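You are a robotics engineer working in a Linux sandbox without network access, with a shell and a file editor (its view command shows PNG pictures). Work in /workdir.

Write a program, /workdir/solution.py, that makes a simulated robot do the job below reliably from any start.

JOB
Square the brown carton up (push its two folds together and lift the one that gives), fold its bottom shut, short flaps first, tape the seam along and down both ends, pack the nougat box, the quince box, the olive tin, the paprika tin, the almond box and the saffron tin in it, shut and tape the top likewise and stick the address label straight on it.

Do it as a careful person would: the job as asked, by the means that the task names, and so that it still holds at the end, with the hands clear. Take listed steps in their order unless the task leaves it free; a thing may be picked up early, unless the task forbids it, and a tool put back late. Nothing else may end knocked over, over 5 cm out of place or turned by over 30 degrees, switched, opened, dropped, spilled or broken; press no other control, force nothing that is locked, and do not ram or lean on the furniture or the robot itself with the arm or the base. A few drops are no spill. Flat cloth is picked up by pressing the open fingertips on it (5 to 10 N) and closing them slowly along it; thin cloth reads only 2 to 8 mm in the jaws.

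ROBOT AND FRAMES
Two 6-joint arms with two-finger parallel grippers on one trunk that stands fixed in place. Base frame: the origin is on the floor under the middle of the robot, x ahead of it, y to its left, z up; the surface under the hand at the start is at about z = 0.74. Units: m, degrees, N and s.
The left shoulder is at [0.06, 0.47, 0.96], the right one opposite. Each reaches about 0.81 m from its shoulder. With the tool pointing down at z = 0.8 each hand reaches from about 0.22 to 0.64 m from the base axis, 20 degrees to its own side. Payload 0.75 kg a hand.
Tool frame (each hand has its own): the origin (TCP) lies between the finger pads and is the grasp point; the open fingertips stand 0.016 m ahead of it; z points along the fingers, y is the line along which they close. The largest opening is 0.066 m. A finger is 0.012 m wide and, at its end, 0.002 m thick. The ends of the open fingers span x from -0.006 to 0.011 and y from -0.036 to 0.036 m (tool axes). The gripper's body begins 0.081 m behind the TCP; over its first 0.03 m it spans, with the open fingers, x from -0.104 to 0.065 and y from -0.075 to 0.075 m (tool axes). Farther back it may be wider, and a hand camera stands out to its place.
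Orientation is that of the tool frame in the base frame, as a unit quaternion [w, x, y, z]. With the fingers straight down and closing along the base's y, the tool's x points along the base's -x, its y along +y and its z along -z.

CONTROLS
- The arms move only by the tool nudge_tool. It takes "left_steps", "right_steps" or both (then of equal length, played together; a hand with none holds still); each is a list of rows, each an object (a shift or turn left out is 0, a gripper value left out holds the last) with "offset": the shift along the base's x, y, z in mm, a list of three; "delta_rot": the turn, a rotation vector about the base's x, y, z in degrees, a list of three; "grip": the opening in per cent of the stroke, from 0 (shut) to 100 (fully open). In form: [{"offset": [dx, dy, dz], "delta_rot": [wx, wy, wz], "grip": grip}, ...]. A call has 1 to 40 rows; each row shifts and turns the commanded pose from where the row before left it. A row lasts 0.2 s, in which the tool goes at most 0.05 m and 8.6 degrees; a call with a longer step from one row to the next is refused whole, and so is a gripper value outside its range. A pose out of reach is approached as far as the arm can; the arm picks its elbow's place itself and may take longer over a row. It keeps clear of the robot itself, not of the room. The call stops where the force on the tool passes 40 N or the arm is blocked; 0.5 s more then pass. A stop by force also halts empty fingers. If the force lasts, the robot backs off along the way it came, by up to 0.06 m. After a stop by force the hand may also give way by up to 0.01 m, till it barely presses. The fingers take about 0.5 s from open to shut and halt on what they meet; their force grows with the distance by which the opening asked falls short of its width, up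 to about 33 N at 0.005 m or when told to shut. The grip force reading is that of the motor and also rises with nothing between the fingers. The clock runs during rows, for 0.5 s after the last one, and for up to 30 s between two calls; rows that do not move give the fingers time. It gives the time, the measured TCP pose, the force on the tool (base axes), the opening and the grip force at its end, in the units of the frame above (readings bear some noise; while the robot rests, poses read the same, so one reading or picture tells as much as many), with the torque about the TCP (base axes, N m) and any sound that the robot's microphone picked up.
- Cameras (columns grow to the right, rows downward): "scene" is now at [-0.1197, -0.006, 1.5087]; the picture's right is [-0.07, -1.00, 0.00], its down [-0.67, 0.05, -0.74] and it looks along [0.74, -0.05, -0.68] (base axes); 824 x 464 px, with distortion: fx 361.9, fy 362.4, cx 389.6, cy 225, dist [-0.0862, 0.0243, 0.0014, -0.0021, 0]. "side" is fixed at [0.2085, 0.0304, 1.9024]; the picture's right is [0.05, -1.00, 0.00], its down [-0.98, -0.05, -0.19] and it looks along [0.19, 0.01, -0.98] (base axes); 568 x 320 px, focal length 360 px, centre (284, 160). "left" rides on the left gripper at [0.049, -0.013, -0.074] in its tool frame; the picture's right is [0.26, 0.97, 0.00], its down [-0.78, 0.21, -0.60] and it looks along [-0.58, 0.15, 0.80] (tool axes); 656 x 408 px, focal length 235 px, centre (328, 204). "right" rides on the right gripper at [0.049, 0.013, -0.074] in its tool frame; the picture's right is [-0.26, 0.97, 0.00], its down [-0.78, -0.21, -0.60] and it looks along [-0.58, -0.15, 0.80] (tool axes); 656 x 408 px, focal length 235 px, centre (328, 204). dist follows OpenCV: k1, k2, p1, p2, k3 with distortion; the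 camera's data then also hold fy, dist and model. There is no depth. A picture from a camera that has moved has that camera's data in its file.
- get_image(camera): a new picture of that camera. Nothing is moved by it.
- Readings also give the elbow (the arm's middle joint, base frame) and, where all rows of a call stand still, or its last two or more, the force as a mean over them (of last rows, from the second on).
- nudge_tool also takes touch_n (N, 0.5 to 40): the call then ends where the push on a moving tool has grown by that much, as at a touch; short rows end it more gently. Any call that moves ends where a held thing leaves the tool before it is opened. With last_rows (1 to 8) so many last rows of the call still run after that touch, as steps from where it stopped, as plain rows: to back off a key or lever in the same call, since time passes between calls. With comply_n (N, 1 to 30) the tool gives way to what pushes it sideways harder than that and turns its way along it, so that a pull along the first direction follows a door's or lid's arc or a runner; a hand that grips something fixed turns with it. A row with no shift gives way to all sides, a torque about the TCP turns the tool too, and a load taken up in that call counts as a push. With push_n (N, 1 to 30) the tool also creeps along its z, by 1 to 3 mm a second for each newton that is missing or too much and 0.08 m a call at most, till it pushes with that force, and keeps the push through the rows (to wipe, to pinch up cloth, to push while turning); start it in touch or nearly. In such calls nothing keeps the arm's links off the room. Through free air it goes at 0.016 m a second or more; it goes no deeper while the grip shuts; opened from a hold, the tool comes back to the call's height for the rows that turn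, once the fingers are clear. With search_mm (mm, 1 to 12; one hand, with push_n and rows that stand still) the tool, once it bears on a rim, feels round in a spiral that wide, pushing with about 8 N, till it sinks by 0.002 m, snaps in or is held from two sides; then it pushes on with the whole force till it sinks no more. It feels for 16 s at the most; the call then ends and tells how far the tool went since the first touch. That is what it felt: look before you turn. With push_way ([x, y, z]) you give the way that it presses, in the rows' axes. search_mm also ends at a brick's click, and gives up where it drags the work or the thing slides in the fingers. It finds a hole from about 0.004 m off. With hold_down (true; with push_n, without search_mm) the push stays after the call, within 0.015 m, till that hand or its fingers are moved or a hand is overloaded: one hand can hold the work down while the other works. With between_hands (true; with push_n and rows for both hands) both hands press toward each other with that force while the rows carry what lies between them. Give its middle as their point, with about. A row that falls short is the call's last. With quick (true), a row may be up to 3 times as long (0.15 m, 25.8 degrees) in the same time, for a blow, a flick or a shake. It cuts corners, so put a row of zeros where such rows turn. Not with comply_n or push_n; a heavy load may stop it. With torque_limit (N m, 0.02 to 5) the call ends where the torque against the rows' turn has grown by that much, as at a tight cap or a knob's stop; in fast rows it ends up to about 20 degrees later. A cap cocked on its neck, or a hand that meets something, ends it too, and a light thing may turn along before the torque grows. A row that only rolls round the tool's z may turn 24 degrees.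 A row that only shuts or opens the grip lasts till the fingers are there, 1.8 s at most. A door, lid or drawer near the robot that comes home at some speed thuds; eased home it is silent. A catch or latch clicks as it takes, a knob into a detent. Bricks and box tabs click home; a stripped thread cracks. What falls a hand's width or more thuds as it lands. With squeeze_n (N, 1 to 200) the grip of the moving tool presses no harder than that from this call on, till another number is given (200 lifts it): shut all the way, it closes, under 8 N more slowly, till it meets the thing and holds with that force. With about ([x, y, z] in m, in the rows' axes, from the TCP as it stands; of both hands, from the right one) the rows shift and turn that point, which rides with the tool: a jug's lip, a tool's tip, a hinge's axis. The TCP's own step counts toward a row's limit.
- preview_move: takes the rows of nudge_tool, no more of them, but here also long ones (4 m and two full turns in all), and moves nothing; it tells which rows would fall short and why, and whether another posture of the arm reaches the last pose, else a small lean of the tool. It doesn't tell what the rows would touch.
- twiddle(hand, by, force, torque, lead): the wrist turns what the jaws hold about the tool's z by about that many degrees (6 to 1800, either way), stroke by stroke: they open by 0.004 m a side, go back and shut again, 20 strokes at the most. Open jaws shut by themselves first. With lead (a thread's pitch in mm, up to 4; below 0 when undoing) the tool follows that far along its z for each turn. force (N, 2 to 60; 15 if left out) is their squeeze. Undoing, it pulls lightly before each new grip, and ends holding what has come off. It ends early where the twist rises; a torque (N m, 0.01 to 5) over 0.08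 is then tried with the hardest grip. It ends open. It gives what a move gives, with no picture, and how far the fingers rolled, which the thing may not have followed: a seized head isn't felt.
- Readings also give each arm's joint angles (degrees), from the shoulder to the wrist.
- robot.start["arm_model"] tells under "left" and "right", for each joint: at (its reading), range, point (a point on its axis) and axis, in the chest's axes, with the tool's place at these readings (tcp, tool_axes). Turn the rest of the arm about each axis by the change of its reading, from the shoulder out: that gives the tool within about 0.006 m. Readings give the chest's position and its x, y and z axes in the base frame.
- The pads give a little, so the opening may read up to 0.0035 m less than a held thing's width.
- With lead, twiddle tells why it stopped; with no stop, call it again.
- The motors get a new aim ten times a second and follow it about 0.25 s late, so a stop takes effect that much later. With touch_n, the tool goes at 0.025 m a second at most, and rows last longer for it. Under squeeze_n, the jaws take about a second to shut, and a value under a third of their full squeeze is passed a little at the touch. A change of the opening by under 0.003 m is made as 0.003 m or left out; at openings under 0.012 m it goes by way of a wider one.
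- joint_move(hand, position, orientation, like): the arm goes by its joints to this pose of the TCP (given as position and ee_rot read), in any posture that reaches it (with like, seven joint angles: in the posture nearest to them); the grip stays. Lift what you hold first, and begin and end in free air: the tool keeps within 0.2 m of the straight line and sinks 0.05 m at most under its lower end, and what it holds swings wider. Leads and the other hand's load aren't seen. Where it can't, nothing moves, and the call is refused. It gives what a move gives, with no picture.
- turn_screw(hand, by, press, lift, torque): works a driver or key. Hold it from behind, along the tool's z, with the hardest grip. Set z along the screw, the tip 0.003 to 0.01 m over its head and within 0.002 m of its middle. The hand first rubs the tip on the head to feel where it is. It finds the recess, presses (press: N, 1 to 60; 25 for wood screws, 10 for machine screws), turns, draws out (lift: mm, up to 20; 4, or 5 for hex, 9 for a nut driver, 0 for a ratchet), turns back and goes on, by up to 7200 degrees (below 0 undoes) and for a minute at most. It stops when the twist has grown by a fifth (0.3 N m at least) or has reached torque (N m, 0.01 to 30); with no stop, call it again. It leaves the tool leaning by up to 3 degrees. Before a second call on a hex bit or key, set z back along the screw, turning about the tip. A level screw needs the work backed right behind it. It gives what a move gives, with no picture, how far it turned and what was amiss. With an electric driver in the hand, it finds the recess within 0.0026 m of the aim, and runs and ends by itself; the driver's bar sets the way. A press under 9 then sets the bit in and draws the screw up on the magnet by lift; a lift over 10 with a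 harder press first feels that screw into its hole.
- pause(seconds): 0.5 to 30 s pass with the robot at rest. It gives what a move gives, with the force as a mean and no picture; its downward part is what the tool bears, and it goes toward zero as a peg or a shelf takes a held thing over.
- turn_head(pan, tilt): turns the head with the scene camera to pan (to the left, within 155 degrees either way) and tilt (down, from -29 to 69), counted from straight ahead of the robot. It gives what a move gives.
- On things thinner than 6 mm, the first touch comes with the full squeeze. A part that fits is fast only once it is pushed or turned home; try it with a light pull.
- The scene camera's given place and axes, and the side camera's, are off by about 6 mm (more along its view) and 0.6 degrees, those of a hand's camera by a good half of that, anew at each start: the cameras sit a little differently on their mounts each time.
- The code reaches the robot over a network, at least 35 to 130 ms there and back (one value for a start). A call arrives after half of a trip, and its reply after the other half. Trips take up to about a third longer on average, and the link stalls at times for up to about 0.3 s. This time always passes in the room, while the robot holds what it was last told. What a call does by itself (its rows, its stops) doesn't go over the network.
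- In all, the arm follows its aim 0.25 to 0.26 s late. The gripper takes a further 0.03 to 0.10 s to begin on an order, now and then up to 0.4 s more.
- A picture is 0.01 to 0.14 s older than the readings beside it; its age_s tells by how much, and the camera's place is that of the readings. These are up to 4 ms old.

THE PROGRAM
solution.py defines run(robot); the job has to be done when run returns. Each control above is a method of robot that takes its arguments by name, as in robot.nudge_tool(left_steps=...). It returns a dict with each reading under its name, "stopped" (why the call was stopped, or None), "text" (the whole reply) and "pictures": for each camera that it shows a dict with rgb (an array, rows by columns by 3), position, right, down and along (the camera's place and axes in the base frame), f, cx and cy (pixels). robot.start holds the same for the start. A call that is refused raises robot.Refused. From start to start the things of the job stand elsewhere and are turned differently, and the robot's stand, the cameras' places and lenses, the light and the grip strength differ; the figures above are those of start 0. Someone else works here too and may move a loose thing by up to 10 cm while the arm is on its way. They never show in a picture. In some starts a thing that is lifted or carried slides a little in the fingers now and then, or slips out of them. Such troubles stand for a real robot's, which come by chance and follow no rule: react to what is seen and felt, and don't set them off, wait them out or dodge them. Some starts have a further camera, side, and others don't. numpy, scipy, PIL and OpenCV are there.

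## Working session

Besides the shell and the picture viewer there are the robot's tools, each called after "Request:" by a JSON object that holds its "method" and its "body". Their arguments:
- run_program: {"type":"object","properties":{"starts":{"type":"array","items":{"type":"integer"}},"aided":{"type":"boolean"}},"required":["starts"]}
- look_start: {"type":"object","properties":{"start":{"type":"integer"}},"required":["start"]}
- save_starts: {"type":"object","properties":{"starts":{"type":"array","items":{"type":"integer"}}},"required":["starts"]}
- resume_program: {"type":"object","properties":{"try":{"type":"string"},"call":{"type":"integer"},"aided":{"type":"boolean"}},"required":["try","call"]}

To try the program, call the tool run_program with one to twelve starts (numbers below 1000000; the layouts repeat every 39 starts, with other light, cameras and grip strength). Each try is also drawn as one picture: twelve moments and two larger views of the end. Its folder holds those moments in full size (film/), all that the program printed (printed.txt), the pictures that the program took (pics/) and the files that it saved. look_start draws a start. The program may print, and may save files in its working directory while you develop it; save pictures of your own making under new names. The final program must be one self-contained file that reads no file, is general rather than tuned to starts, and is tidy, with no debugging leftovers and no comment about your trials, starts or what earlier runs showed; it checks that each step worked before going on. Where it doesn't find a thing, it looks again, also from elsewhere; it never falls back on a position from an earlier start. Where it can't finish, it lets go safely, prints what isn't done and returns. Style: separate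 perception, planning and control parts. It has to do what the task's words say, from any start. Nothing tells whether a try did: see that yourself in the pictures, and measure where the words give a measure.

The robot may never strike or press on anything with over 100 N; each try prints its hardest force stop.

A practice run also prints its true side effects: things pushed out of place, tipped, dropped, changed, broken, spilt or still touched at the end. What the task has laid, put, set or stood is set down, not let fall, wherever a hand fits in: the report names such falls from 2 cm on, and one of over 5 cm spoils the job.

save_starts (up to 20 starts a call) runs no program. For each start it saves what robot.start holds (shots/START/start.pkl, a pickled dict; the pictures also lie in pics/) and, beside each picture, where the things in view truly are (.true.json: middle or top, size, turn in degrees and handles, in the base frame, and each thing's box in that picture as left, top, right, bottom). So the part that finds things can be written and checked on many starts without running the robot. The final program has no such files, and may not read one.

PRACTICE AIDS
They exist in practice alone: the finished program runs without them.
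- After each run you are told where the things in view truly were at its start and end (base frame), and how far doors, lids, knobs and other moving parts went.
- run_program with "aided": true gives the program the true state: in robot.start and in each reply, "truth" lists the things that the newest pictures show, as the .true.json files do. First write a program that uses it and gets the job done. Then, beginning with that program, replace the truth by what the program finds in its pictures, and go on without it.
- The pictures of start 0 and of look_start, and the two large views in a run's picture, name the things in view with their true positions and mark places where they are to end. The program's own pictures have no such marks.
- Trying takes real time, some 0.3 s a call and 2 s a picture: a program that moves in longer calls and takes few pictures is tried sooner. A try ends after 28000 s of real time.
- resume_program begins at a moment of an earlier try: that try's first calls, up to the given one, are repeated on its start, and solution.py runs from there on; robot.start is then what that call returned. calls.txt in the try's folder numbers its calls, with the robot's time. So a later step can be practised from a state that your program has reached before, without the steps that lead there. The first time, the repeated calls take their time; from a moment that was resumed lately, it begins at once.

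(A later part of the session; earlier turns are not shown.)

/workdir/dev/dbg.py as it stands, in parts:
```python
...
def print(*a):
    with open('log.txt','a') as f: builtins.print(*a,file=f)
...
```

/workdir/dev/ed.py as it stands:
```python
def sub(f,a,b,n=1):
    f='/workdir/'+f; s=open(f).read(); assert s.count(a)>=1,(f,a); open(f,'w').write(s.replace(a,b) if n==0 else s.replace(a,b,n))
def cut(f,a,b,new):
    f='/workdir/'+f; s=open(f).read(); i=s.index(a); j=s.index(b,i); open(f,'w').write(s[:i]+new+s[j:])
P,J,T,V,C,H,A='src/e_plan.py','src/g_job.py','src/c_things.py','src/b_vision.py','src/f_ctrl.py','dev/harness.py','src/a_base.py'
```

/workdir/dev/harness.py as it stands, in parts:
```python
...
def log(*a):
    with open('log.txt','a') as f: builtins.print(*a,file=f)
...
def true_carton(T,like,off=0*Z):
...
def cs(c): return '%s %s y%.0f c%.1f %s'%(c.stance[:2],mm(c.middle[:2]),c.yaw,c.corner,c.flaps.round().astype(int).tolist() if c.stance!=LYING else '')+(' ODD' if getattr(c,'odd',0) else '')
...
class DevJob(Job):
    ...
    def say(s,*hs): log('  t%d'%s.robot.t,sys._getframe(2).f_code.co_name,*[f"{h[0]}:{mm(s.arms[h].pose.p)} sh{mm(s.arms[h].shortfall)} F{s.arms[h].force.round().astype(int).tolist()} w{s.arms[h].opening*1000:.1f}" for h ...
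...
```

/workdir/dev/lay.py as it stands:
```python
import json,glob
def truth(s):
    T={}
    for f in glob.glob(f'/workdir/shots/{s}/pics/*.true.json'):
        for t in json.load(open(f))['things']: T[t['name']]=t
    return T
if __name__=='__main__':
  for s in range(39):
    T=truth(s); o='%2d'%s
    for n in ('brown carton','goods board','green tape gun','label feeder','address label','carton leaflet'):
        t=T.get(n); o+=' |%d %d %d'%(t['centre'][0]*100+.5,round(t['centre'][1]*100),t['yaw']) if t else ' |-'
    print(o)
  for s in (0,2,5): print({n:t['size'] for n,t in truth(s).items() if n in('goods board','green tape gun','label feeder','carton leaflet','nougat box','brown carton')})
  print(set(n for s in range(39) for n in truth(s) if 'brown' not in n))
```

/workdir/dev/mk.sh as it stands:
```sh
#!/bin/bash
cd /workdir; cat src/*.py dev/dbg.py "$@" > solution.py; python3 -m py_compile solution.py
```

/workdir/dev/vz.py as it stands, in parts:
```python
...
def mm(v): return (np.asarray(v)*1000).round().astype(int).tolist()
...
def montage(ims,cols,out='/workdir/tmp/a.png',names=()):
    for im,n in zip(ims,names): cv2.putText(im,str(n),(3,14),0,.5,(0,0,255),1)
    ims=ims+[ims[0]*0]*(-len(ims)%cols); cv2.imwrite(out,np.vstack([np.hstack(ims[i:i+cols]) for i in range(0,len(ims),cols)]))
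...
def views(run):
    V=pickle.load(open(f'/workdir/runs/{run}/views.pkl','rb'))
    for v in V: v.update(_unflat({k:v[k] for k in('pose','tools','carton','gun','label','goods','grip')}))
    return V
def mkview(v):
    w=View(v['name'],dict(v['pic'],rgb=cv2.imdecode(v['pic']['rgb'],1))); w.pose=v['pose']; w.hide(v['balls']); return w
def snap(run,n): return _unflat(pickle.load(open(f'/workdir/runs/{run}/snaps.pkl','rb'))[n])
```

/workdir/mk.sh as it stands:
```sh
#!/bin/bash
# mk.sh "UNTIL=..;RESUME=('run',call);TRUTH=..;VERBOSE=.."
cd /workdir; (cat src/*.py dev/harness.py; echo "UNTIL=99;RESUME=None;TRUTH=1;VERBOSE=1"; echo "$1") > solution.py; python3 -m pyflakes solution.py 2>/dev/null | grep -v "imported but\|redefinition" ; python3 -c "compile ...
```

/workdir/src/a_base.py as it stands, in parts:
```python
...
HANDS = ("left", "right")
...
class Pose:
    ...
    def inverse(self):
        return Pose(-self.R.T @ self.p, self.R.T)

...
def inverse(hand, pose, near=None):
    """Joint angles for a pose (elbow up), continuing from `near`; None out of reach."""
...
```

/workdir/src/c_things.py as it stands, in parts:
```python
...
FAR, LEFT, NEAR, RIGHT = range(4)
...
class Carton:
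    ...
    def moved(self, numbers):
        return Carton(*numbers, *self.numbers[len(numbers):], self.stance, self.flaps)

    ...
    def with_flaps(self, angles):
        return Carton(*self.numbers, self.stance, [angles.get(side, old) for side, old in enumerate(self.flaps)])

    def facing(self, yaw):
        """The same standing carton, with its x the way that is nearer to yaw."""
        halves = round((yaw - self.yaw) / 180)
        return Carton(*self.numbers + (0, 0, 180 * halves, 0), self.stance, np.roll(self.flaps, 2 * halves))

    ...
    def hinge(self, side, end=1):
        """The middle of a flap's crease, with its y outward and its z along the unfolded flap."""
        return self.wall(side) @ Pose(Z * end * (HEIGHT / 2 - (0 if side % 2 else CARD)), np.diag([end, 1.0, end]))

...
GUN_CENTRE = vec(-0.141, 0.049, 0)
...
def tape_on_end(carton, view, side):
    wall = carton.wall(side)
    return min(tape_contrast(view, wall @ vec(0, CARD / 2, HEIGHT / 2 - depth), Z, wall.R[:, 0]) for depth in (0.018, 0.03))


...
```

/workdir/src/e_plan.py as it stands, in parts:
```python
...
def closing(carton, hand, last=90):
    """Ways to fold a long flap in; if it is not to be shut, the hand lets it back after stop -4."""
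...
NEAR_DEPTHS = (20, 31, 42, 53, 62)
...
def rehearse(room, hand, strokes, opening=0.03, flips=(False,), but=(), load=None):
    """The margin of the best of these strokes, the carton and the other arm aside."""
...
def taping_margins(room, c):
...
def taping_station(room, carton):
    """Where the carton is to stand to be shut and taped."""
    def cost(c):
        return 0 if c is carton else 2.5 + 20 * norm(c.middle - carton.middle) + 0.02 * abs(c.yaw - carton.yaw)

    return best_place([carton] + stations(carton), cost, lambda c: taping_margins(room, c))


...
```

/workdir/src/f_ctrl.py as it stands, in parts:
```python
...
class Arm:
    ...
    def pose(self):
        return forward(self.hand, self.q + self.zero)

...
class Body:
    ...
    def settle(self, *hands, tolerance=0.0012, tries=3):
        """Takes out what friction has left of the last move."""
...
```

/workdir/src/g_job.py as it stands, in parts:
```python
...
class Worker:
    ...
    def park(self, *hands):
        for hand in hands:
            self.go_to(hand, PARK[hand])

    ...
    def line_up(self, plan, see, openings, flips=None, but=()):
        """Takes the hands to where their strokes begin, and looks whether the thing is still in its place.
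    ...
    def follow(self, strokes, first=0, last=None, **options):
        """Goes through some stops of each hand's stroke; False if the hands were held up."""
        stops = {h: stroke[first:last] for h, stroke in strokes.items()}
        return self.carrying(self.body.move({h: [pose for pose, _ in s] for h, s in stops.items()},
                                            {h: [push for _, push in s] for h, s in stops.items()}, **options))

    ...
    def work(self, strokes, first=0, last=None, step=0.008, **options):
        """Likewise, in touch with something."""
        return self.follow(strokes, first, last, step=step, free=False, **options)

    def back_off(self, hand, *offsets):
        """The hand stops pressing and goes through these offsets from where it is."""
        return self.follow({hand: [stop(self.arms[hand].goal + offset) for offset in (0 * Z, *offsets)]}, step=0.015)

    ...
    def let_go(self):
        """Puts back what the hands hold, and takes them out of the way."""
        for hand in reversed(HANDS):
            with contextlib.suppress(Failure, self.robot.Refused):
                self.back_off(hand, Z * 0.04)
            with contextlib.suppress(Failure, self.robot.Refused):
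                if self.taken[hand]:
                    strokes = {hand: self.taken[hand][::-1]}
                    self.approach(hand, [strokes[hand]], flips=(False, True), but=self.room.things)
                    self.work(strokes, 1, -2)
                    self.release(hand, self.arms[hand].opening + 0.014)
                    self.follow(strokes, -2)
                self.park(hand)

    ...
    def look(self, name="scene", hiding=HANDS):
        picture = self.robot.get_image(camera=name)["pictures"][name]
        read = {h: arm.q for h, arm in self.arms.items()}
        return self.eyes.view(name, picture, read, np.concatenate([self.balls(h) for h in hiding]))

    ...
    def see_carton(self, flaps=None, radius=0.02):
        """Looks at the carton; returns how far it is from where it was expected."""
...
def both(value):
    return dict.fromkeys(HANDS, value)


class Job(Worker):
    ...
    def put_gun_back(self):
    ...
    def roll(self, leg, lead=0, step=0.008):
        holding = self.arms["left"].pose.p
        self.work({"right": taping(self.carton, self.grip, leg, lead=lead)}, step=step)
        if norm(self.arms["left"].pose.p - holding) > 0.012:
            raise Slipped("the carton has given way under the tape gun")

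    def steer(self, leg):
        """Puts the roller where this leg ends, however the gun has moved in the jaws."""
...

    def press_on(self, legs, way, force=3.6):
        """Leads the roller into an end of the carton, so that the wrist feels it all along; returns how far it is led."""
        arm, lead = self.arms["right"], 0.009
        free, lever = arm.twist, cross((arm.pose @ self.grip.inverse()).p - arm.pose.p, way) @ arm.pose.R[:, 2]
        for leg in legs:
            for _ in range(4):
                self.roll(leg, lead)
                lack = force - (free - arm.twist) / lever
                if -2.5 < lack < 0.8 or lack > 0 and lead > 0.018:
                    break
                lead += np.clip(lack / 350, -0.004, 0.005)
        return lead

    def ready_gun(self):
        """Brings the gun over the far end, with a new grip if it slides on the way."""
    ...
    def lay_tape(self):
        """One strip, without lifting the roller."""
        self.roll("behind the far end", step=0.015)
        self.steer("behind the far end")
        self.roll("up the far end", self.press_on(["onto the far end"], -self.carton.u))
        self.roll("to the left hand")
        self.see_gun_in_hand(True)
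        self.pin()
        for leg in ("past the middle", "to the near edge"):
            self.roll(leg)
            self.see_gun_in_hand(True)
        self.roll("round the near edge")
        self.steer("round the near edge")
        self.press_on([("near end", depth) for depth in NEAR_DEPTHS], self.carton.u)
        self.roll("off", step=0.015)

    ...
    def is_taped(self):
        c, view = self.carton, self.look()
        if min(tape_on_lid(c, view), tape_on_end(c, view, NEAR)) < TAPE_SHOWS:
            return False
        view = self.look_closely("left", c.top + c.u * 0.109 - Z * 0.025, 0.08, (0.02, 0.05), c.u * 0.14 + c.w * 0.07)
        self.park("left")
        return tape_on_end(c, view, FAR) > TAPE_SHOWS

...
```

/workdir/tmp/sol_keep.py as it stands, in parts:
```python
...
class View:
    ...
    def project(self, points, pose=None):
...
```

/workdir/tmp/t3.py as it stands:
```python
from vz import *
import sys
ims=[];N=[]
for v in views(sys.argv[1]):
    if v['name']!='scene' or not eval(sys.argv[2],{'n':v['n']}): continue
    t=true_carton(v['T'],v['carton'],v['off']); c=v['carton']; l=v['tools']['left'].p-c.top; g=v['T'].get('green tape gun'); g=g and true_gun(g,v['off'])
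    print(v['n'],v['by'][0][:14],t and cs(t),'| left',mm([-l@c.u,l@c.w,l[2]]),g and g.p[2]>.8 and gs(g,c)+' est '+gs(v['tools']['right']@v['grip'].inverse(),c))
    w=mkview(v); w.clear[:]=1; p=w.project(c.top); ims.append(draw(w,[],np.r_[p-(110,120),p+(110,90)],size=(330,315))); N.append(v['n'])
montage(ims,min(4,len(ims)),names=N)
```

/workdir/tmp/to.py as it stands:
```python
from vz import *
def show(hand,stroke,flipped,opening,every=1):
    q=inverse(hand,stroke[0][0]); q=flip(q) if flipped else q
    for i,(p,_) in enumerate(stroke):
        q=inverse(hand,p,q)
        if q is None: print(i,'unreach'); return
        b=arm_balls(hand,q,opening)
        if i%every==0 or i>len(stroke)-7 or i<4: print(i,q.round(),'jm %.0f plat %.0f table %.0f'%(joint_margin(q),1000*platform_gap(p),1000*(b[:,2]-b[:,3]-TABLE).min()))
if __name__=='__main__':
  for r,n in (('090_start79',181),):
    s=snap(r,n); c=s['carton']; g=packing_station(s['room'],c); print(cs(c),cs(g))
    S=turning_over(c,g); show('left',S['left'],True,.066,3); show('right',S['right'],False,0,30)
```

View /workdir/tmp/a.png

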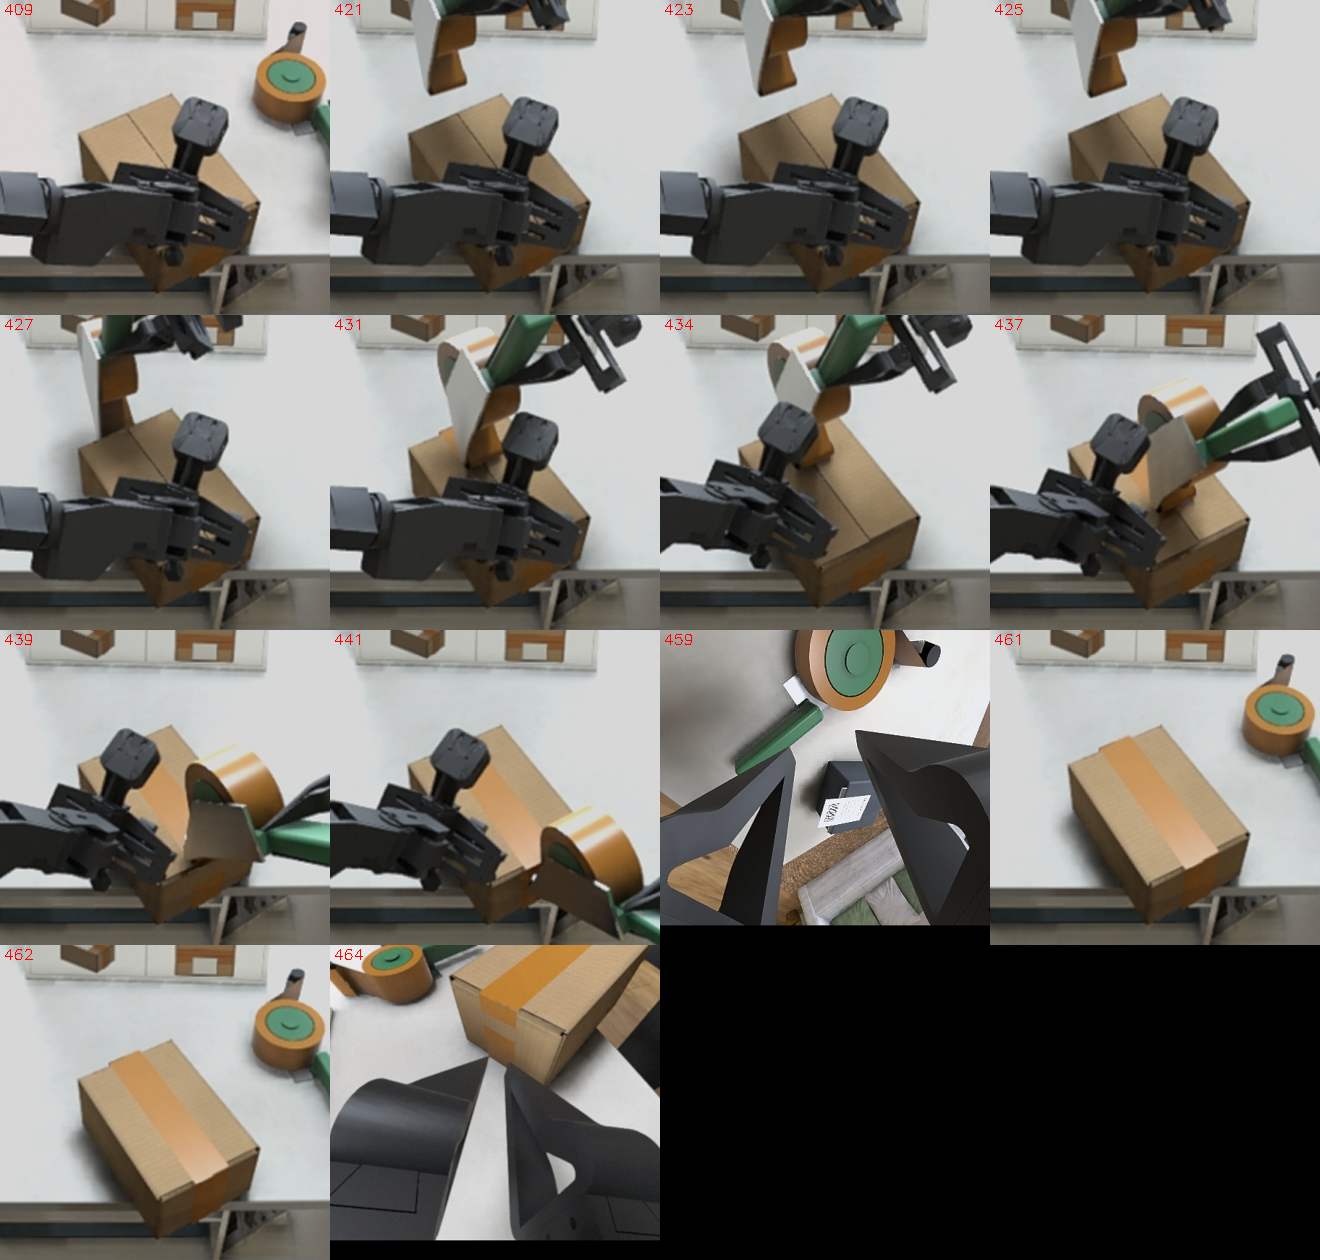

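```bash
cd /workdir && export PYTHONPATH=dev:tmp:$PYTHONPATH OMP_NUM_THREADS=1 && sed -n '/^def orange/,$p;/^def tape_on_lid/,$p' src/c_things.py | uniq | head -70; grep -n "^def " src/c_things.py | tail -16; cat > tmp/u4.py <<'E'
from vz import *
import sys
ims=[];N=[]
for r in sys.argv[1:]:
  for v in views(r):
    if v['name']=='left' and 'is_taped' in v['by']:
        w=mkview(v); c=v['carton']
        a,d=np.meshgrid(np.linspace(.07,-.07,280),np.linspace(-.005,.1,210)); P=c.top+c.u*.109-a[...,None]*c.w-d[...,None]*Z
        uv=w.project(P.reshape(-1,3)).reshape(210,280,2).astype('float32'); im=cv2.remap(np.uint8(np.clip(w.rgb,0,1)*255),uv[...,0],uv[...,1],1)
        for k in range(0,100,10): im[10+2*k,:8]=255
        ims.append(im); N.append('%s:%d %.2f'%(r[9:],v['n'],tape_on_end(c,w,FAR)))
montage(ims,min(4,len(ims)),names=N)
E
python3 tmp/u4.py 096_start92 096_start90 096_start91 096_start101 090_start87 090_start81
```

```text
def tape_on_lid(carton, view):
    """Glare may hide a part of it."""
    return np.median([tape_contrast(view, carton.top + carton.u * along, carton.u, carton.w) for along in np.linspace(-0.09, 0.09, 7)])

def tape_on_end(carton, view, side):
    wall = carton.wall(side)
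    return min(tape_contrast(view, wall @ vec(0, CARD / 2, HEIGHT / 2 - depth), Z, wall.R[:, 0]) for depth in (0.018, 0.03))

LABEL = vec(0.09, 0.06, 0)
LABEL_HEIGHT = TABLE + 0.0755
FEEDER = vec(0.1086, 0.118, 0.074)

def feeder_parts(x):
    """The label and the feeder under it, from the label's middle and the way into the feeder; a fourth number raises them."""
    label = Pose(vec(x[0], x[1], LABEL_HEIGHT + sum(x[3:])), rot_z(x[2]))
    return [Box(label, LABEL / 2), Box(label @ Pose(vec(0.0425, 0, -0.0385), np.eye(3)), FEEDER / 2)]

def slate(view):
    bluish = np.maximum(ramp(view.saturation, 0.25, 0.15), ramp(np.abs(wrap(view.hue + 140)), 45, 30))
    return np.float32(ramp(view.value, 0.74, 0.6) * bluish)

def find_feeder(views, middle, radius):
    view, place = views[0], middle
    for span in (radius, 0.02):
        place, score = match(view, slate(view), feeder_parts, vec(*place[:2], LABEL_HEIGHT), span, range(-84, 85, 6), unlike=1)
    body = feeder_parts(place)[1].pose.p
    guesses = [vec(*(body - 0.0425 * heading(yaw))[:2], yaw) for yaw in place[2] + vec(0, 90, -90) if abs(yaw) < 100]
    place, _ = max((match_edges(view, feeder_parts, guess, 0.024, 12) for guess in guesses), key=lambda item: item[1])
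    place, backing = fit(feeder_parts, place, (0.004, 0.004, 4), views, None, (4, 3, 2))
    return feeder_parts(place), min(2 * score, 0.3 + backing)

def feeder_close_up(label, view):
    """The feeder whose place is nearly known, also in height, and how sure that is."""
    guess = vec(*label.pose.p[:2], yaw_of(label.pose), label.pose.p[2] - LABEL_HEIGHT)
    place, backing = fit(feeder_parts, guess, (0.004, 0.004, 2, 0.004), [view], None, (8, 5, 3, 2))
    return feeder_parts(place), backing

def is_white(view, middle):
    """Whether the label shows round this point."""
    uv = view.project(middle + np.stack(np.meshgrid(*[np.linspace(-0.012, 0.012, 7)] * 2, [0]), -1)[:, :, 0])
    return np.mean((sample(view.value, uv) > 0.72) & (sample(view.saturation, uv) < 0.16)) > 0.5

def leaflet_parts(x):
    """The leaflet on its stand, from the middle of its foot."""
    foot = Pose(vec(x[0], x[1], TABLE), rot_z(x[2]) @ rot_y(33))
    return [Box(foot @ Pose(Z * 0.158, np.eye(3)), (0.003, 0.21, 0.158))]

def find_leaflet(view):
    """By its rows of drawings on white."""
    stroke = disc(0.036 * view.focal[0])
    paper = cv2.morphologyEx(view.rgb.min(2), cv2.MORPH_CLOSE, stroke)
    drawn = ramp(paper - view.rgb.min(2), 0.15, 0.3)
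    likeness = np.float32(ramp(paper, 0.6, 0.75) * ramp(cv2.morphologyEx(drawn, cv2.MORPH_CLOSE, stroke), 0.2, 0.6))
    place = vec(0.66, 0.05)
    for radius in (0.25, 0.08, 0.03):
        place, score = match(view, likeness, leaflet_parts, vec(*place[:2], TABLE), radius, range(-30, 31, 6), 0.008)
    place, _ = fit(leaflet_parts, place, (0.02, 0.02, 5), [view], None, (8, 5, 3))
    return leaflet_parts(place), 2 * score
246:def gun_green(view):
250:def gun_colours(view):
254:def find_gun(view, middle, radius):
266:def gun_close_up(gun, view):
277:def held_gun_parts(pose):
283:def find_held_gun(gun, held_at, view, screens):
310:def tape_contrast(view, middle, along, across):
319:def tape_on_lid(carton, view):
324:def tape_on_end(carton, view, side):
334:def feeder_parts(x):
340:def slate(view):
345:def find_feeder(views, middle, radius):
356:def feeder_close_up(label, view):
363:def is_white(view, middle):
369:def leaflet_parts(x):
375:def find_leaflet(view):
```

View /workdir/tmp/a.png

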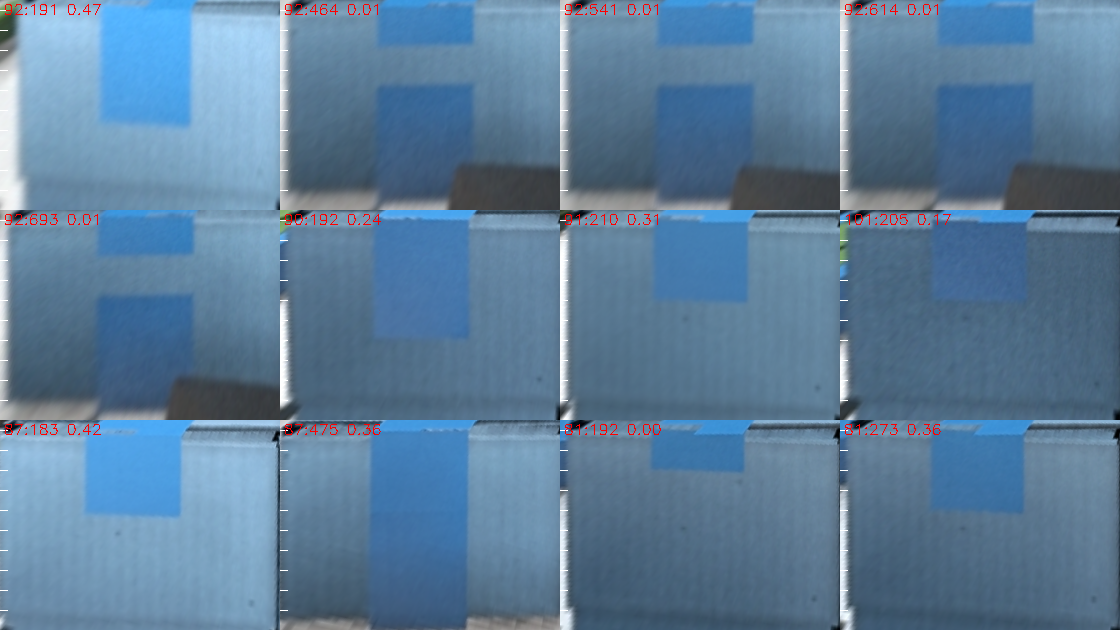

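```bash
cd /workdir && export PYTHONPATH=dev:tmp:$PYTHONPATH OMP_NUM_THREADS=1 && sed -i 's/im=cv2.remap(np.uint8(np.clip(w.rgb,0,1)\*255)/im=cv2.remap(np.uint8(np.clip(w.rgb[...,::-1],0,1)*255)/' tmp/u4.py && cat > dev/extra.py <<'E'
_lt=DevJob.lay_tape
def _stop(s):
    s.roll("behind the far end", step=0.015); s.steer("behind the far end")
    s.roll("up the far end", s.press_on(["onto the far end"], -s.carton.u)); s.roll("to the left hand"); s.say('right'); raise SystemError
DevJob.lay_tape=_stop
DevJob.let_go=lambda s:0
E
./mk.sh "UNTIL=9;RESUME=[('096_start92',405)];TRUTH=0;VERBOSE=3
$(cat dev/extra.py)"
```

```text
(no output)
```

Request:
{"method": "resume_program", "body": {"try": "096_start92", "call": 405, "aided": true}}

```text
start 92: the program ran to its end; ended at 888 s after 22 calls; force stops 0; side effects: pc gun is still touched; parcel back top is still touched; parcel front top is still touched; picture: runs/097_start92/film.png
truly, at the start (base frame, m): nougat box middle [0.54, 0.489, 0.762], turned -28.0 degrees; brown carton inside top [0.418, 0.073, 0.813], turned -98.0 degrees; quince box middle [0.456, 0.443, 0.767], turned -28.0 degrees; olive tin middle [0.547, 0.394, 0.765], turned -28.0 degrees; paprika tin middle [0.409, 0.378, 0.77], turned -28.0 degrees; almond box middle [0.509, 0.323, 0.768], turned -28.0 degrees; saffron tin middle [0.429, 0.294, 0.762], turned -28.0 degrees; address label middle [0.517, -0.44, 0.815], turned -121.0 degrees; brown carton back bottom flap middle [0.358, -0.06, 0.751], turned to 0.0 degrees (shut 90.0, open 0.0); brown carton back wall middle [0.441, -0.072, 0.751], turned to 178.0 degrees (shut 90.0, open 0.0); brown carton front bottom flap middle [0.377, 0.078, 0.742], turned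 to 0.0 degrees (shut 90.0, open 0.0); brown carton left bottom flap middle [0.385, 0.112, 0.748], turned to 0.0 degrees (shut 90.0, open 0.0); brown carton left wall middle [0.465, 0.102, 0.748], turned to 2.0 degrees (shut 90.0, open 0.0); brown carton back top flap middle [0.524, -0.083, 0.751], turned to 0.0 degrees (shut 90.0, open 0.0); brown carton front top flap middle [0.543, 0.056, 0.742], turned to 0.0 degrees (shut 90.0, open 0.0); brown carton left top flap middle [0.544, 0.091, 0.748], turned to 0.0 degrees (shut 90.0, open 0.0)
truly, at the end (base frame, m): brown carton middle [0.343, 0.025, 0.79], turned 29.0 degrees; nougat box middle [0.43, -0.013, 0.759], turned -63.0 degrees; brown carton inside top [0.378, -0.037, 0.748], turned 29.0 degrees; quince box middle [0.39, -0.06, 0.76], turned -63.0 degrees; olive tin middle [0.317, -0.046, 0.762], turned -64.0 degrees; paprika tin middle [0.363, -0.005, 0.763], turned -61.0 degrees; almond box middle [0.389, -0.062, 0.795], turned -62.0 degrees; saffron tin middle [0.366, -0.004, 0.795], turned -62.0 degrees; address label middle [0.517, -0.44, 0.815], turned -121.0 degrees; brown carton left top flap middle [0.316, -0.071, 0.832], turned to 92.7 degrees (shut 90.0, open 0.0); green tape gun middle [0.404, -0.023, 1.001], turned 29.0 degrees; brown carton left wall middle [0.285, -0.089, 0.79], turned to 89.1 degrees (shut 90.0, open 0.0); brown carton front top flap middle [0.36, -0.006, 0.838], turned to 90.5 degrees (shut 90.0, open 0.0); brown carton back top flap middle [0.397, -0.068, 0.838], turned to 90.5 degrees (shut 90.0, open 0.0); brown carton left bottom flap middle [0.316, -0.071, 0.745], turned to 89.7 degrees (shut 90.0, open 0.0); brown carton back wall middle [0.414, -0.099, 0.79],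 turned to 90.9 degrees (shut 90.0, open 0.0)
truly, parts that move: brown carton back bottom flap turns from 90 (shut) to 0 (open) degrees: 0 at the start, -10.4 to 90.3 on the way, 90.1 at the end; brown carton back wall turns from 90 (shut) to 0 (open) degrees: 178 at the start, 45 to 178 on the way, 90.9 at the end; brown carton front bottom flap turns from 90 (shut) to 0 (open) degrees: 0 at the start, -2 to 90.4 on the way, 90.1 at the end; brown carton left bottom flap turns from 90 (shut) to 0 (open) degrees: 0 at the start, -0.1 to 140.4 on the way, 89.7 at the end; brown carton left wall turns from 90 (shut) to 0 (open) degrees: 2 at the start, 2 to 135 on the way, 89.1 at the end; brown carton back top flap turns from 90 (shut) to 0 (open) degrees: 0 at the start, -125.4 to 90.5 on the way, 90.5 at the end; brown carton front top flap turns from 90 (shut) to 0 (open) degrees: 0 at the start, -121.3 to 90.5 on the way, 90.5 at the end; brown carton left top flap turns from 90 (shut) to 0 (open) degrees: 0 at the start, -0.1 to 139 on the way, 92.7 at the end
```

```bash
cd /workdir && cat runs/097*/log.txt | cut -c1-200 | head -40
```

```text
== taping the top call 405 t854
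  t869 take_gun r:[519, -291, 860] sh[2, 1, 5] F[1, 0, -6] w22.0
   gun 420 al -133 sd 3 up 31 p 63 roll 0 yaw 6 | true al -132 sd 0 up 29 p 63 roll 1 yaw 5 shift [6, 0, -3] turn [-0. -1. -1.] w21.7 
  t879 roll r:[481, 20, 985] sh[1, 0, 1] F[-6, -5, -4] w21.7
   gun 422 al -136 sd 0 up -40 p 75 roll 0 yaw 10 | true al -134 sd -2 up -42 p 75 roll 1 yaw 8 shift [6, 0, -4] turn [-1. -1. -1.] w21.7 
    free t6 0.05
  t881 roll r:[468, 10, 986] sh[-4, 0, 0] F[9, 7, -4] w21.7
    onto the far end lead 9.0 t6 -0.40 al -124 sd -1 up -39 p 74 roll -0 yaw 10
      true al -123 sd -2 up -41 p 74 roll -0 yaw 10 up [380, -40] y29 c90.9 [90, 90, 92, 90]
  t885 roll r:[422, -19, 1034] sh[-2, 1, -3] F[4, 4, 3] w21.7
    up the far end lead 9.0 t6 -0.18 al -94 sd -1 up 14 p 66 roll -0 yaw 0
      true al -96 sd -3 up 12 p 65 roll 0 yaw -0 up [380, -40] y29 c90.9 [90, 90, 92, 90]
  t887 roll r:[375, -42, 1034] sh[-1, -1, -4] F[4, 3, 3] w21.7
  t887 tape r:[375, -42, 1034] sh[-1, -1, -4] F[4, 3, 3] w21.7
Traceback (most recent call last):
  File "solution.py", line 2850, in run
    job.snap(steps[job.done][0]); steps[job.done][1](); job.done+=1
                                  
  File "solution.py", line 2527, in tape
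    self.lay_tape()
    
  File "solution.py", line 2860, in _stop
    s.roll("up the far end", s.press_on(["onto the far end"], -s.carton.u)); s.roll("to the left hand"); s.say('right'); raise SystemError
                                                                                                                         
SystemError

cpu 1
```

```bash
cd /workdir && export PYTHONPATH=dev:tmp:$PYTHONPATH OMP_NUM_THREADS=1 && cat > dev/extra.py <<'E'
Job.press_on.__defaults__=(4.8,)
def _t(s):
    s.ready_gun(); s.lay_tape(); s.back_off("left", s.carton.w * 0.04 + Z * 0.04); s.park("left"); s.put_gun_back(); s.see_carton(radius=0.04); s.is_taped()
DevJob.tape=_t
E
./mk.sh "UNTIL=9;RESUME=[('096_start92',405)];TRUTH=0;VERBOSE=3
$(cat dev/extra.py)"
```

```text
(no output)
```

Request:
{"method": "resume_program", "body": {"try": "096_start92", "call": 405, "aided": true}}

```text
start 92: the program ran to its end; ended at 965 s after 74 calls; force stops 0; side effects: none; picture: runs/098_start92/film.png
truly, at the start (base frame, m): nougat box middle [0.54, 0.489, 0.762], turned -28.0 degrees; brown carton inside top [0.418, 0.073, 0.813], turned -98.0 degrees; quince box middle [0.456, 0.443, 0.767], turned -28.0 degrees; olive tin middle [0.547, 0.394, 0.765], turned -28.0 degrees; paprika tin middle [0.409, 0.378, 0.77], turned -28.0 degrees; almond box middle [0.509, 0.323, 0.768], turned -28.0 degrees; saffron tin middle [0.429, 0.294, 0.762], turned -28.0 degrees; address label middle [0.517, -0.44, 0.815], turned -121.0 degrees; brown carton back bottom flap middle [0.358, -0.06, 0.751], turned to 0.0 degrees (shut 90.0, open 0.0); brown carton back wall middle [0.441, -0.072, 0.751], turned to 178.0 degrees (shut 90.0, open 0.0); brown carton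 front bottom flap middle [0.377, 0.078, 0.742], turned to 0.0 degrees (shut 90.0, open 0.0); brown carton left bottom flap middle [0.385, 0.112, 0.748], turned to 0.0 degrees (shut 90.0, open 0.0); brown carton left wall middle [0.465, 0.102, 0.748], turned to 2.0 degrees (shut 90.0, open 0.0); brown carton back top flap middle [0.524, -0.083, 0.751], turned to 0.0 degrees (shut 90.0, open 0.0); brown carton front top flap middle [0.543, 0.056, 0.742], turned to 0.0 degrees (shut 90.0, open 0.0); brown carton left top flap middle [0.544, 0.091, 0.748], turned to 0.0 degrees (shut 90.0, open 0.0)
truly, at the end (base frame, m): brown carton middle [0.343, 0.025, 0.79], turned 29.0 degrees; address label middle [0.517, -0.44, 0.815], turned -121.0 degrees; label feeder middle [0.55, -0.46, 0.777], turned -121.0 degrees; goods board middle [0.492, 0.401, 0.745], turned -28.0 degrees; green tape gun middle [0.552, -0.251, 0.769], turned 18.0 degrees
truly, parts that move: brown carton back bottom flap turns from 90 (shut) to 0 (open) degrees: 0 at the start, 0 to 0 on the way, 0 at the end; brown carton back wall turns from 90 (shut) to 0 (open) degrees: 178 at the start, 90.9 to 178 on the way, 90.9 at the end; brown carton front bottom flap turns from 90 (shut) to 0 (open) degrees: 0 at the start, 0 to 0 on the way, 0 at the end; brown carton left bottom flap turns from 90 (shut) to 0 (open) degrees: 0 at the start, 0 to 0 on the way, 0 at the end; brown carton left wall turns from 90 (shut) to 0 (open) degrees: 2 at the start, 2 to 89.1 on the way, 89.1 at the end; brown carton back top flap turns from 90 (shut) to 0 (open) degrees: 0 at the start, 0 to 90.4 on the way, 90.4 at the end; brown carton front top flap turns from 90 (shut) to 0 (open) degrees: 0 at the start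, 0 to 90.5 on the way, 90.4 at the end; brown carton left top flap turns from 90 (shut) to 0 (open) degrees: 0 at the start, 0 to 92.1 on the way, 91.3 at the end
```

```bash
cd /workdir && cat runs/098*/log.txt | cut -c1-130 | grep -v "roll r:" | head -50
```

```text
== taping the top call 405 t854
  t867 take_gun r:[520, -293, 861] sh[2, 3, 4] F[1, 0, -6] w22.0
   gun 421 al -125 sd -11 up 27 p 65 roll 3 yaw 7 | true al -124 sd -12 up 27 p 65 roll 3 yaw 7 shift [6, 1, 0] turn [ 0. -3. -2.]
  t879 steer r:[443, 5, 1049] sh[0, 0, -1] F[0, 0, -3] w22.0
   gun 423 al -134 sd 1 up 33 p 62 roll -0 yaw 5 | true al -134 sd -1 up 30 p 62 roll -0 yaw 5 shift [6, 1, 1] turn [ 1. -3. -3.] 
   gun 425 al -136 sd -2 up -42 p 75 roll 0 yaw 10 | true al -137 sd -5 up -42 p 75 roll 1 yaw 8 shift [6, 1, 0] turn [-2. -3. -2.
    free t6 0.12
    onto the far end lead 9.0 t6 -0.16 al -122 sd -3 up -40 p 74 roll -0 yaw 10
      true al -123 sd -7 up -41 p 73 roll 1 yaw 9 up [380, -41] y29 c90.9 [92, 90, 92, 90]
    onto the far end lead 14.0 t6 -0.34 al -119 sd -5 up -39 p 74 roll -0 yaw 10
      true al -124 sd -8 up -39 p 72 roll 1 yaw 9 up [380, -41] y29 c90.9 [92, 90, 92, 90]
    onto the far end lead 18.4 t6 -0.50 al -117 sd -6 up -38 p 73 roll 0 yaw 10
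      true al -124 sd -10 up -38 p 71 roll 1 yaw 8 up [380, -41] y29 c90.9 [92, 90, 92, 90]
    up the far end lead 18.4 t6 -0.11 al -92 sd 0 up 11 p 66 roll -1 yaw 1
      true al -99 sd -2 up 12 p 64 roll -0 yaw 0 up [380, -41] y29 c90.9 [92, 90, 92, 90]
   gun 435 al -48 sd -1 up 12 p 64 roll -1 yaw 2 | true al -46 sd -5 up 12 p 64 roll 1 yaw -1 shift [6, 0, 3] turn [-1. -4. -0.] w
  pin 438 up [380, -41] y29 c90.9 [92, 90, 92, 90] d [2, 1] 0.0 -0.5
  t901 pin l:[317, -11, 857] sh[1, 0, 2] F[-1, 1, 19] w12.2
   gun 441 al 34 sd -2 up 12 p 55 roll 0 yaw 0 | true al 35 sd -4 up 12 p 56 roll 1 yaw -1 shift [6, 1, 4] turn [-1. -3. -0.] w21.
   gun 443 al 88 sd -4 up 12 p 44 roll -0 yaw -0 | true al 89 sd -4 up 13 p 44 roll 0 yaw -0 shift [5, 1, 4] turn [ 0. -4.  1.] w2
   gun 445 al 129 sd -2 up -20 p 36 roll 0 yaw 0 | true al 131 sd -2 up -21 p 36 roll 1 yaw -1 shift [6, 0, 5] turn [-1. -3. -0.] 
    free t6 0.18
    ('near end', 20) lead 9.0 t6 0.57 al 118 sd 4 up -24 p 36 roll -0 yaw -1
      true al 122 sd 4 up -26 p 37 roll 0 yaw -1 up [380, -41] y29 c90.9 [92, 90, 92, 90]
    ('near end', 20) lead 12.5 t6 0.54 al 117 sd 6 up -25 p 36 roll -0 yaw -1
      true al 122 sd 4 up -30 p 39 roll -0 yaw -1 up [380, -41] y29 c90.9 [92, 90, 92, 90]
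    ('near end', 20) lead 16.8 t6 0.60 al 114 sd 8 up -24 p 36 roll -0 yaw -1
      true al 121 sd 4 up -30 p 39 roll 0 yaw -0 up [380, -41] y29 c90.9 [92, 90, 92, 90]
    ('near end', 20) lead 19.6 t6 0.65 al 112 sd 9 up -25 p 36 roll -0 yaw -1
      true al 123 sd 4 up -33 p 41 roll 0 yaw -0 up [380, -41] y29 c90.9 [91, 90, 92, 90]
    ('near end', 31) lead 19.6 t6 0.64 al 108 sd 6 up -34 p 36 roll -0 yaw -1
      true al 122 sd 3 up -45 p 42 roll 0 yaw -0 up [380, -41] y29 c90.9 [91, 90, 92, 90]
    ('near end', 42) lead 19.6 t6 0.65 al 108 sd 5 up -45 p 36 roll -0 yaw -1
      true al 121 sd 2 up -56 p 41 roll 0 yaw -0 up [380, -41] y29 c90.9 [91, 90, 92, 90]
    ('near end', 53) lead 19.6 t6 0.57 al 109 sd 6 up -56 p 36 roll -0 yaw -1
      true al 122 sd 3 up -67 p 42 roll -0 yaw -1 up [380, -41] y29 c90.9 [91, 90, 92, 90]
    ('near end', 62) lead 19.6 t6 0.65 al 108 sd 3 up -65 p 36 roll -0 yaw -0
      true al 121 sd 3 up -76 p 42 roll 0 yaw -1 up [380, -41] y29 c90.9 [91, 90, 92, 90]
  t944 put_gun_down r:[513, -286, 767] sh[-4, -2, -6] F[-4, -2, 8] w21.7
  green tape gun 473  [-3, -2, 0] 1 tilt 0
  _t 475 ? up [380, -40] y29 c90.5 [90, 89, 90, 89]
  taped True lid 0.21 near 0.37 far 0.29
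== end call 479 t964
cpu 7
```

```bash
cd /workdir && export PYTHONPATH=dev:tmp:$PYTHONPATH OMP_NUM_THREADS=1 && python3 - <<'E'
from ed import *
sub(J,'self.press_on(["onto the far end"], -self.carton.u))','self.press_on(["onto the far end"], -self.carton.u, 4.6))')
sub(J,'for depth in NEAR_DEPTHS], self.carton.u)','for depth in NEAR_DEPTHS], self.carton.u, 3.6)')
sub(J,'def press_on(self, legs, way, force=3.6)','def press_on(self, legs, way, force)')
sub(J,'but=self.room.things)','but=set(self.room.things) - {"platform"})')
E
python3 tmp/t3.py 096_start95 "108<n<132"; sed -n '112,127p' runs/096_start95/calls.txt | tr '\n' ';'; python3 - <<'E'
from vz import *
from to import show
for r,n,p in (('096_start95',84,(.39,0,-90)),('096_start93',92,(.39,.07,-90))):
    s=snap(r,n); c=s['carton'].moved(p).facing(33).with_flaps({0:85,2:85}); g=taping_station(s['room'],c); print(cs(g),[round(m) for m in taping_margins(s['room'],g)],mm(s['gun']@GUN_CENTRE))
    print([[round(rehearse(s['room'],h,[k],0)) for k in closing(g,h)] for h in HANDS])
E
```

```text
110 see_carton on [359, -60] y34 c88.2 [85, -2, 86, 0] | left [-266, 457, 151] False
113 see_carton on [359, -60] y34 c88.2 [86, -1, 86, 0] | left [6, 139, 112] None
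127 see_carton on [310, 10] y40 c87.2 [90, 90, 112, 2] | left [63, 10, -20] None
131 see_carton on [308, 15] y36 c87.4 [89, 50, 90, 2] | left [-147, 449, 150] False
112 258.2 s nudge_tool;113 258.3 s get_image;114 259.7 s nudge_tool;115 260.4 s nudge_tool;116 261.2 s nudge_tool;117 262.0 s nudge_tool;118 266.6 s nudge_tool;119 268.8 s nudge_tool;120 270.2 s nudge_tool;121 271.0 s nudge_tool;122 271.8 s nudge_tool;123 272.6 s nudge_tool;124 273.4 s nudge_tool;125 277.0 s nudge_tool;126 279.9 s nudge_tool;127 280.0 s get_image;on [355, -60] y33 c88.4 [85, -1, 85, -1] [49, 29, 15, 16, 33] [423, -267, 769]
[[7, 14, 26], [33, 44, 39]]
on [370, -30] y28 c82.8 [85, 0, 85, 0] [12, 20, 2, 18, 39] [422, -155, 769]
[[6, 7, 17], [39, 45, 34]]
```

View /workdir/tmp/a.png

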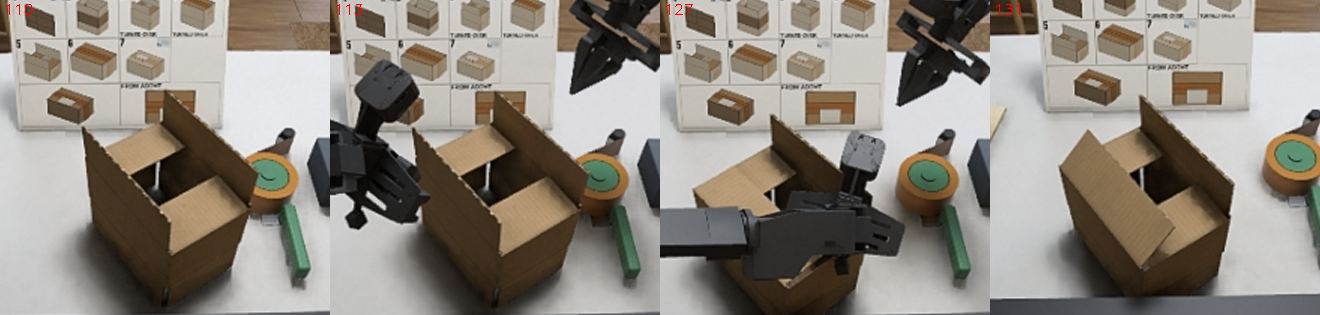

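```bash
cd /workdir && export PYTHONPATH=dev:tmp:$PYTHONPATH OMP_NUM_THREADS=1 && cat > dev/extra.py <<'E'
def _f(s,last):
    strokes = s.line_up(lambda: {h: closing(s.carton, h, last) for h in HANDS}, s.see_carton, both(0))
    s.follow(strokes, 1, 3); s.body.settle(*HANDS)
    for i in range(3,11):
        Job.work(s,strokes,i,i+1); s.look(); c=true_carton(s.seen,s.carton,s.off)
        log(i,s.robot.n,c and cs(c),{n[13:18]:t['now'] for n,t in s.seen.items() if 'bottom flap' in n},*[(mm(s.carton.hinge(k).inverse()@(s.arms[h].pose@(Z*TIP))),s.arms[h].force.round().tolist()) for h,k in zip(HANDS,(LEFT,RIGHT))])
    raise SystemError
DevJob.fold_long_flaps=_f
DevJob.let_go=lambda s:0
E
./mk.sh "UNTIL=4;RESUME=[('096_start95',84)];TRUTH=0;VERBOSE=1
$(cat dev/extra.py)"
```

```text
(no output)
```

Request:
{"method": "resume_program", "body": {"try": "096_start95", "call": 84, "aided": true}}

```text
start 95: the program ran to its end; ended at 269 s after 49 calls; force stops 0; side effects: parcel back bottom is still touched; parcel front bottom is still touched; picture: runs/099_start95/film.png
truly, at the start (base frame, m): brown carton middle [0.406, 0.068, 0.742], turned -90.0 degrees; nougat box middle [0.415, 0.449, 0.762], turned 79.0 degrees; brown carton inside top [0.363, 0.068, 0.813], turned -90.0 degrees; quince box middle [0.484, 0.383, 0.767], turned 79.0 degrees; olive tin middle [0.503, 0.485, 0.765], turned 79.0 degrees; paprika tin middle [0.56, 0.358, 0.77], turned 79.0 degrees; almond box middle [0.582, 0.469, 0.768], turned 79.0 degrees; saffron tin middle [0.634, 0.401, 0.762], turned 79.0 degrees; address label middle [0.437, -0.415, 0.815], turned -90.0 degrees; brown carton back bottom flap middle [0.322, -0.072, 0.751], turned to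 0.0 degrees (shut 90.0, open 0.0); brown carton back wall middle [0.405, -0.072, 0.751], turned to 178.0 degrees (shut 90.0, open 0.0); brown carton front bottom flap middle [0.322, 0.068, 0.742], turned to 0.0 degrees (shut 90.0, open 0.0); brown carton back top flap middle [0.489, -0.072, 0.751], turned to 0.0 degrees (shut 90.0, open 0.0); brown carton left bottom flap middle [0.326, 0.103, 0.748], turned to 0.0 degrees (shut 90.0, open 0.0); brown carton left wall middle [0.406, 0.103, 0.748], turned to 2.0 degrees (shut 90.0, open 0.0); goods board middle [0.513, 0.43, 0.745], turned 79.0 degrees
truly, at the end (base frame, m): brown carton middle [0.323, -0.008, 0.859], turned -147.0 degrees; nougat box middle [0.415, 0.449, 0.762], turned 79.0 degrees; quince box middle [0.484, 0.383, 0.767], turned 79.0 degrees; olive tin middle [0.503, 0.485, 0.765], turned 79.0 degrees; paprika tin middle [0.56, 0.358, 0.77], turned 79.0 degrees; almond box middle [0.582, 0.469, 0.768], turned 79.0 degrees; saffron tin middle [0.634, 0.401, 0.762], turned 79.0 degrees; address label middle [0.437, -0.415, 0.815], turned -90.0 degrees; brown carton back bottom flap middle [0.387, -0.104, 0.929], turned to 51.8 degrees (shut 90.0, open 0.0); brown carton front bottom flap middle [0.339, -0.031, 0.929], turned to 52.0 degrees (shut 90.0, open 0.0); brown carton right bottom flap middle [0.304, -0.107, 0.905], turned to 86.9 degrees (shut 90.0, open 0.0); brown carton left bottom flap middle [0.423, -0.028, 0.905], turned to 86.9 degrees (shut 90.0, open 0.0); brown carton back wall middle [0.403, -0.127, 0.859], turned to 90.1 degrees (shut 90.0, open 0.0); brown carton right wall middle [0.274, -0.126, 0.859], turned to 89.9 degrees (shut 90.0, open 0.0); brown carton left wall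 middle [0.452, -0.009, 0.859], turned to 89.9 degrees (shut 90.0, open 0.0); brown carton back top flap middle [0.402, -0.126, 0.775], turned to 2.8 degrees (shut 90.0, open 0.0)
truly, parts that move: brown carton back bottom flap turns from 90 (shut) to 0 (open) degrees: 0 at the start, -10.1 to 51.8 on the way, 51.8 at the end; brown carton back wall turns from 90 (shut) to 0 (open) degrees: 178 at the start, 45 to 178 on the way, 90.1 at the end; brown carton front bottom flap turns from 90 (shut) to 0 (open) degrees: 0 at the start, -1.7 to 52 on the way, 52 at the end; brown carton back top flap turns from 90 (shut) to 0 (open) degrees: 0 at the start, 0 to 2.8 on the way, 2.8 at the end; brown carton left bottom flap turns from 90 (shut) to 0 (open) degrees: 0 at the start, 0 to 137.2 on the way, 86.9 at the end; brown carton left wall turns from 90 (shut) to 0 (open) degrees: 2 at the start, 2 to 135 on the way, 89.9 at the end; brown carton front top flap turns from 90 (shut) to 0 (open) degrees: 0 at the start, 0 to 1.4 on the way, 0.2 at the end; brown carton left top flap turns from 90 (shut) to 0 (open) degrees: 0 at the start, 0 to 0 on the way, 0 at the end
```

```bash
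cd /workdir && cat runs/099*/log.txt | cut -c1-230 | head -18
```

```text
== folding the bottom shut call 84 t182
  line_up 87 on [395, 2] y-90 c88.2 [0, 0, 0, 0] d [2, 0] -0.2 -0.3
  which 99 on [394, 1] y-90 c88.2 [84, -1, 83, -1] d [0, 0] -0.0 -0.3
  fold_short_flaps 100 on [394, 1] y-90 c88.2 [84, 0, 83, -2] d [1, 0] 0.1 -0.5
  line_up 102 on [394, 1] y90 c88.2 [83, 0, 84, 0] d [1, -1] -0.0 -0.5
  bring_to 110 on [362, -66] y35 c88.2 [83, -2, 84, 0] d [-1, -1] -0.6 0.5
  line_up 113 on [362, -66] y34 c88.2 [83, -1, 84, 0] d [0, 0] -0.5 0.3
3 119 on [362, -66] y34 c88.2 [83, -1, 84, 0] {'back ': -0.2, 'front': -0.9, 'right': 84.3, 'left ': 82.7} ([1, 11, 54], [-2.0, 3.0, -0.0]) ([0, 5, 56], [5.0, 2.0, -0.0])
4 121 on [362, -66] y34 c88.2 [83, 3, 84, 2] {'front': 2.9, 'back ': 2.2, 'left ': 82.7, 'right': 84.3} ([1, 2, 54], [-4.0, 6.0, -1.0]) ([0, -1, 57], [5.0, 2.0, 1.0])
5 123 on [364, -67] y34 c88.1 [83, 9, 84, 8] {'front': 9.3, 'back ': 7.7, 'right': 84.3, 'left ': 82.8} ([0, -6, 53], [-5.0, 7.0, 1.0]) ([-1, -4, 55], [5.0, -2.0, -0.0])
6 125 on [364, -69] y34 c88.9 [83, 17, 84, 13] {'back ': 12.7, 'front': 16.8, 'right': 84.3, 'left ': 83.2} ([-1, -15, 52], [-5.0, 9.0, 1.0]) ([-2, -7, 53], [7.0, -2.0, 1.0])
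7 127 on [364, -69] y33 c89.6 [84, 26, 84, 21] {'front': 25.8, 'back ': 21.2, 'right': 84.3, 'left ': 83.7} ([-1, -22, 48], [-5.0, 8.0, 3.0]) ([-2, -14, 50], [5.0, -4.0, 3.0])
8 129 on [364, -70] y33 c90.0 [85, 36, 85, 34] {'back ': 34.5, 'front': 36.1, 'right': 85.2, 'left ': 85.0} ([-1, -32, 43], [-6.0, 9.0, 2.0]) ([-2, -25, 44], [4.0, -4.0, 5.0])
9 131 on [364, -70] y33 c90.0 [86, 44, 86, 44] {'back ': 43.8, 'front': 44.5, 'right': 86.2, 'left ': 86.1} ([-1, -38, 39], [-6.0, 7.0, 4.0]) ([-3, -31, 40], [5.0, -4.0, 5.0])
10 133 on [364, -70] y34 c89.9 [87, 52, 87, 52] {'back ': 51.8, 'front': 52.0, 'right': 86.9, 'left ': 86.9} ([-1, -42, 35], [-5.0, 8.0, 5.0]) ([-3, -36, 35], [3.0, -4.0, 7.0])
Traceback (most recent call last):
  File "solution.py", line 2850, in run
    job.snap(steps[job.done][0]); steps[job.done][1](); job.done+=1
```

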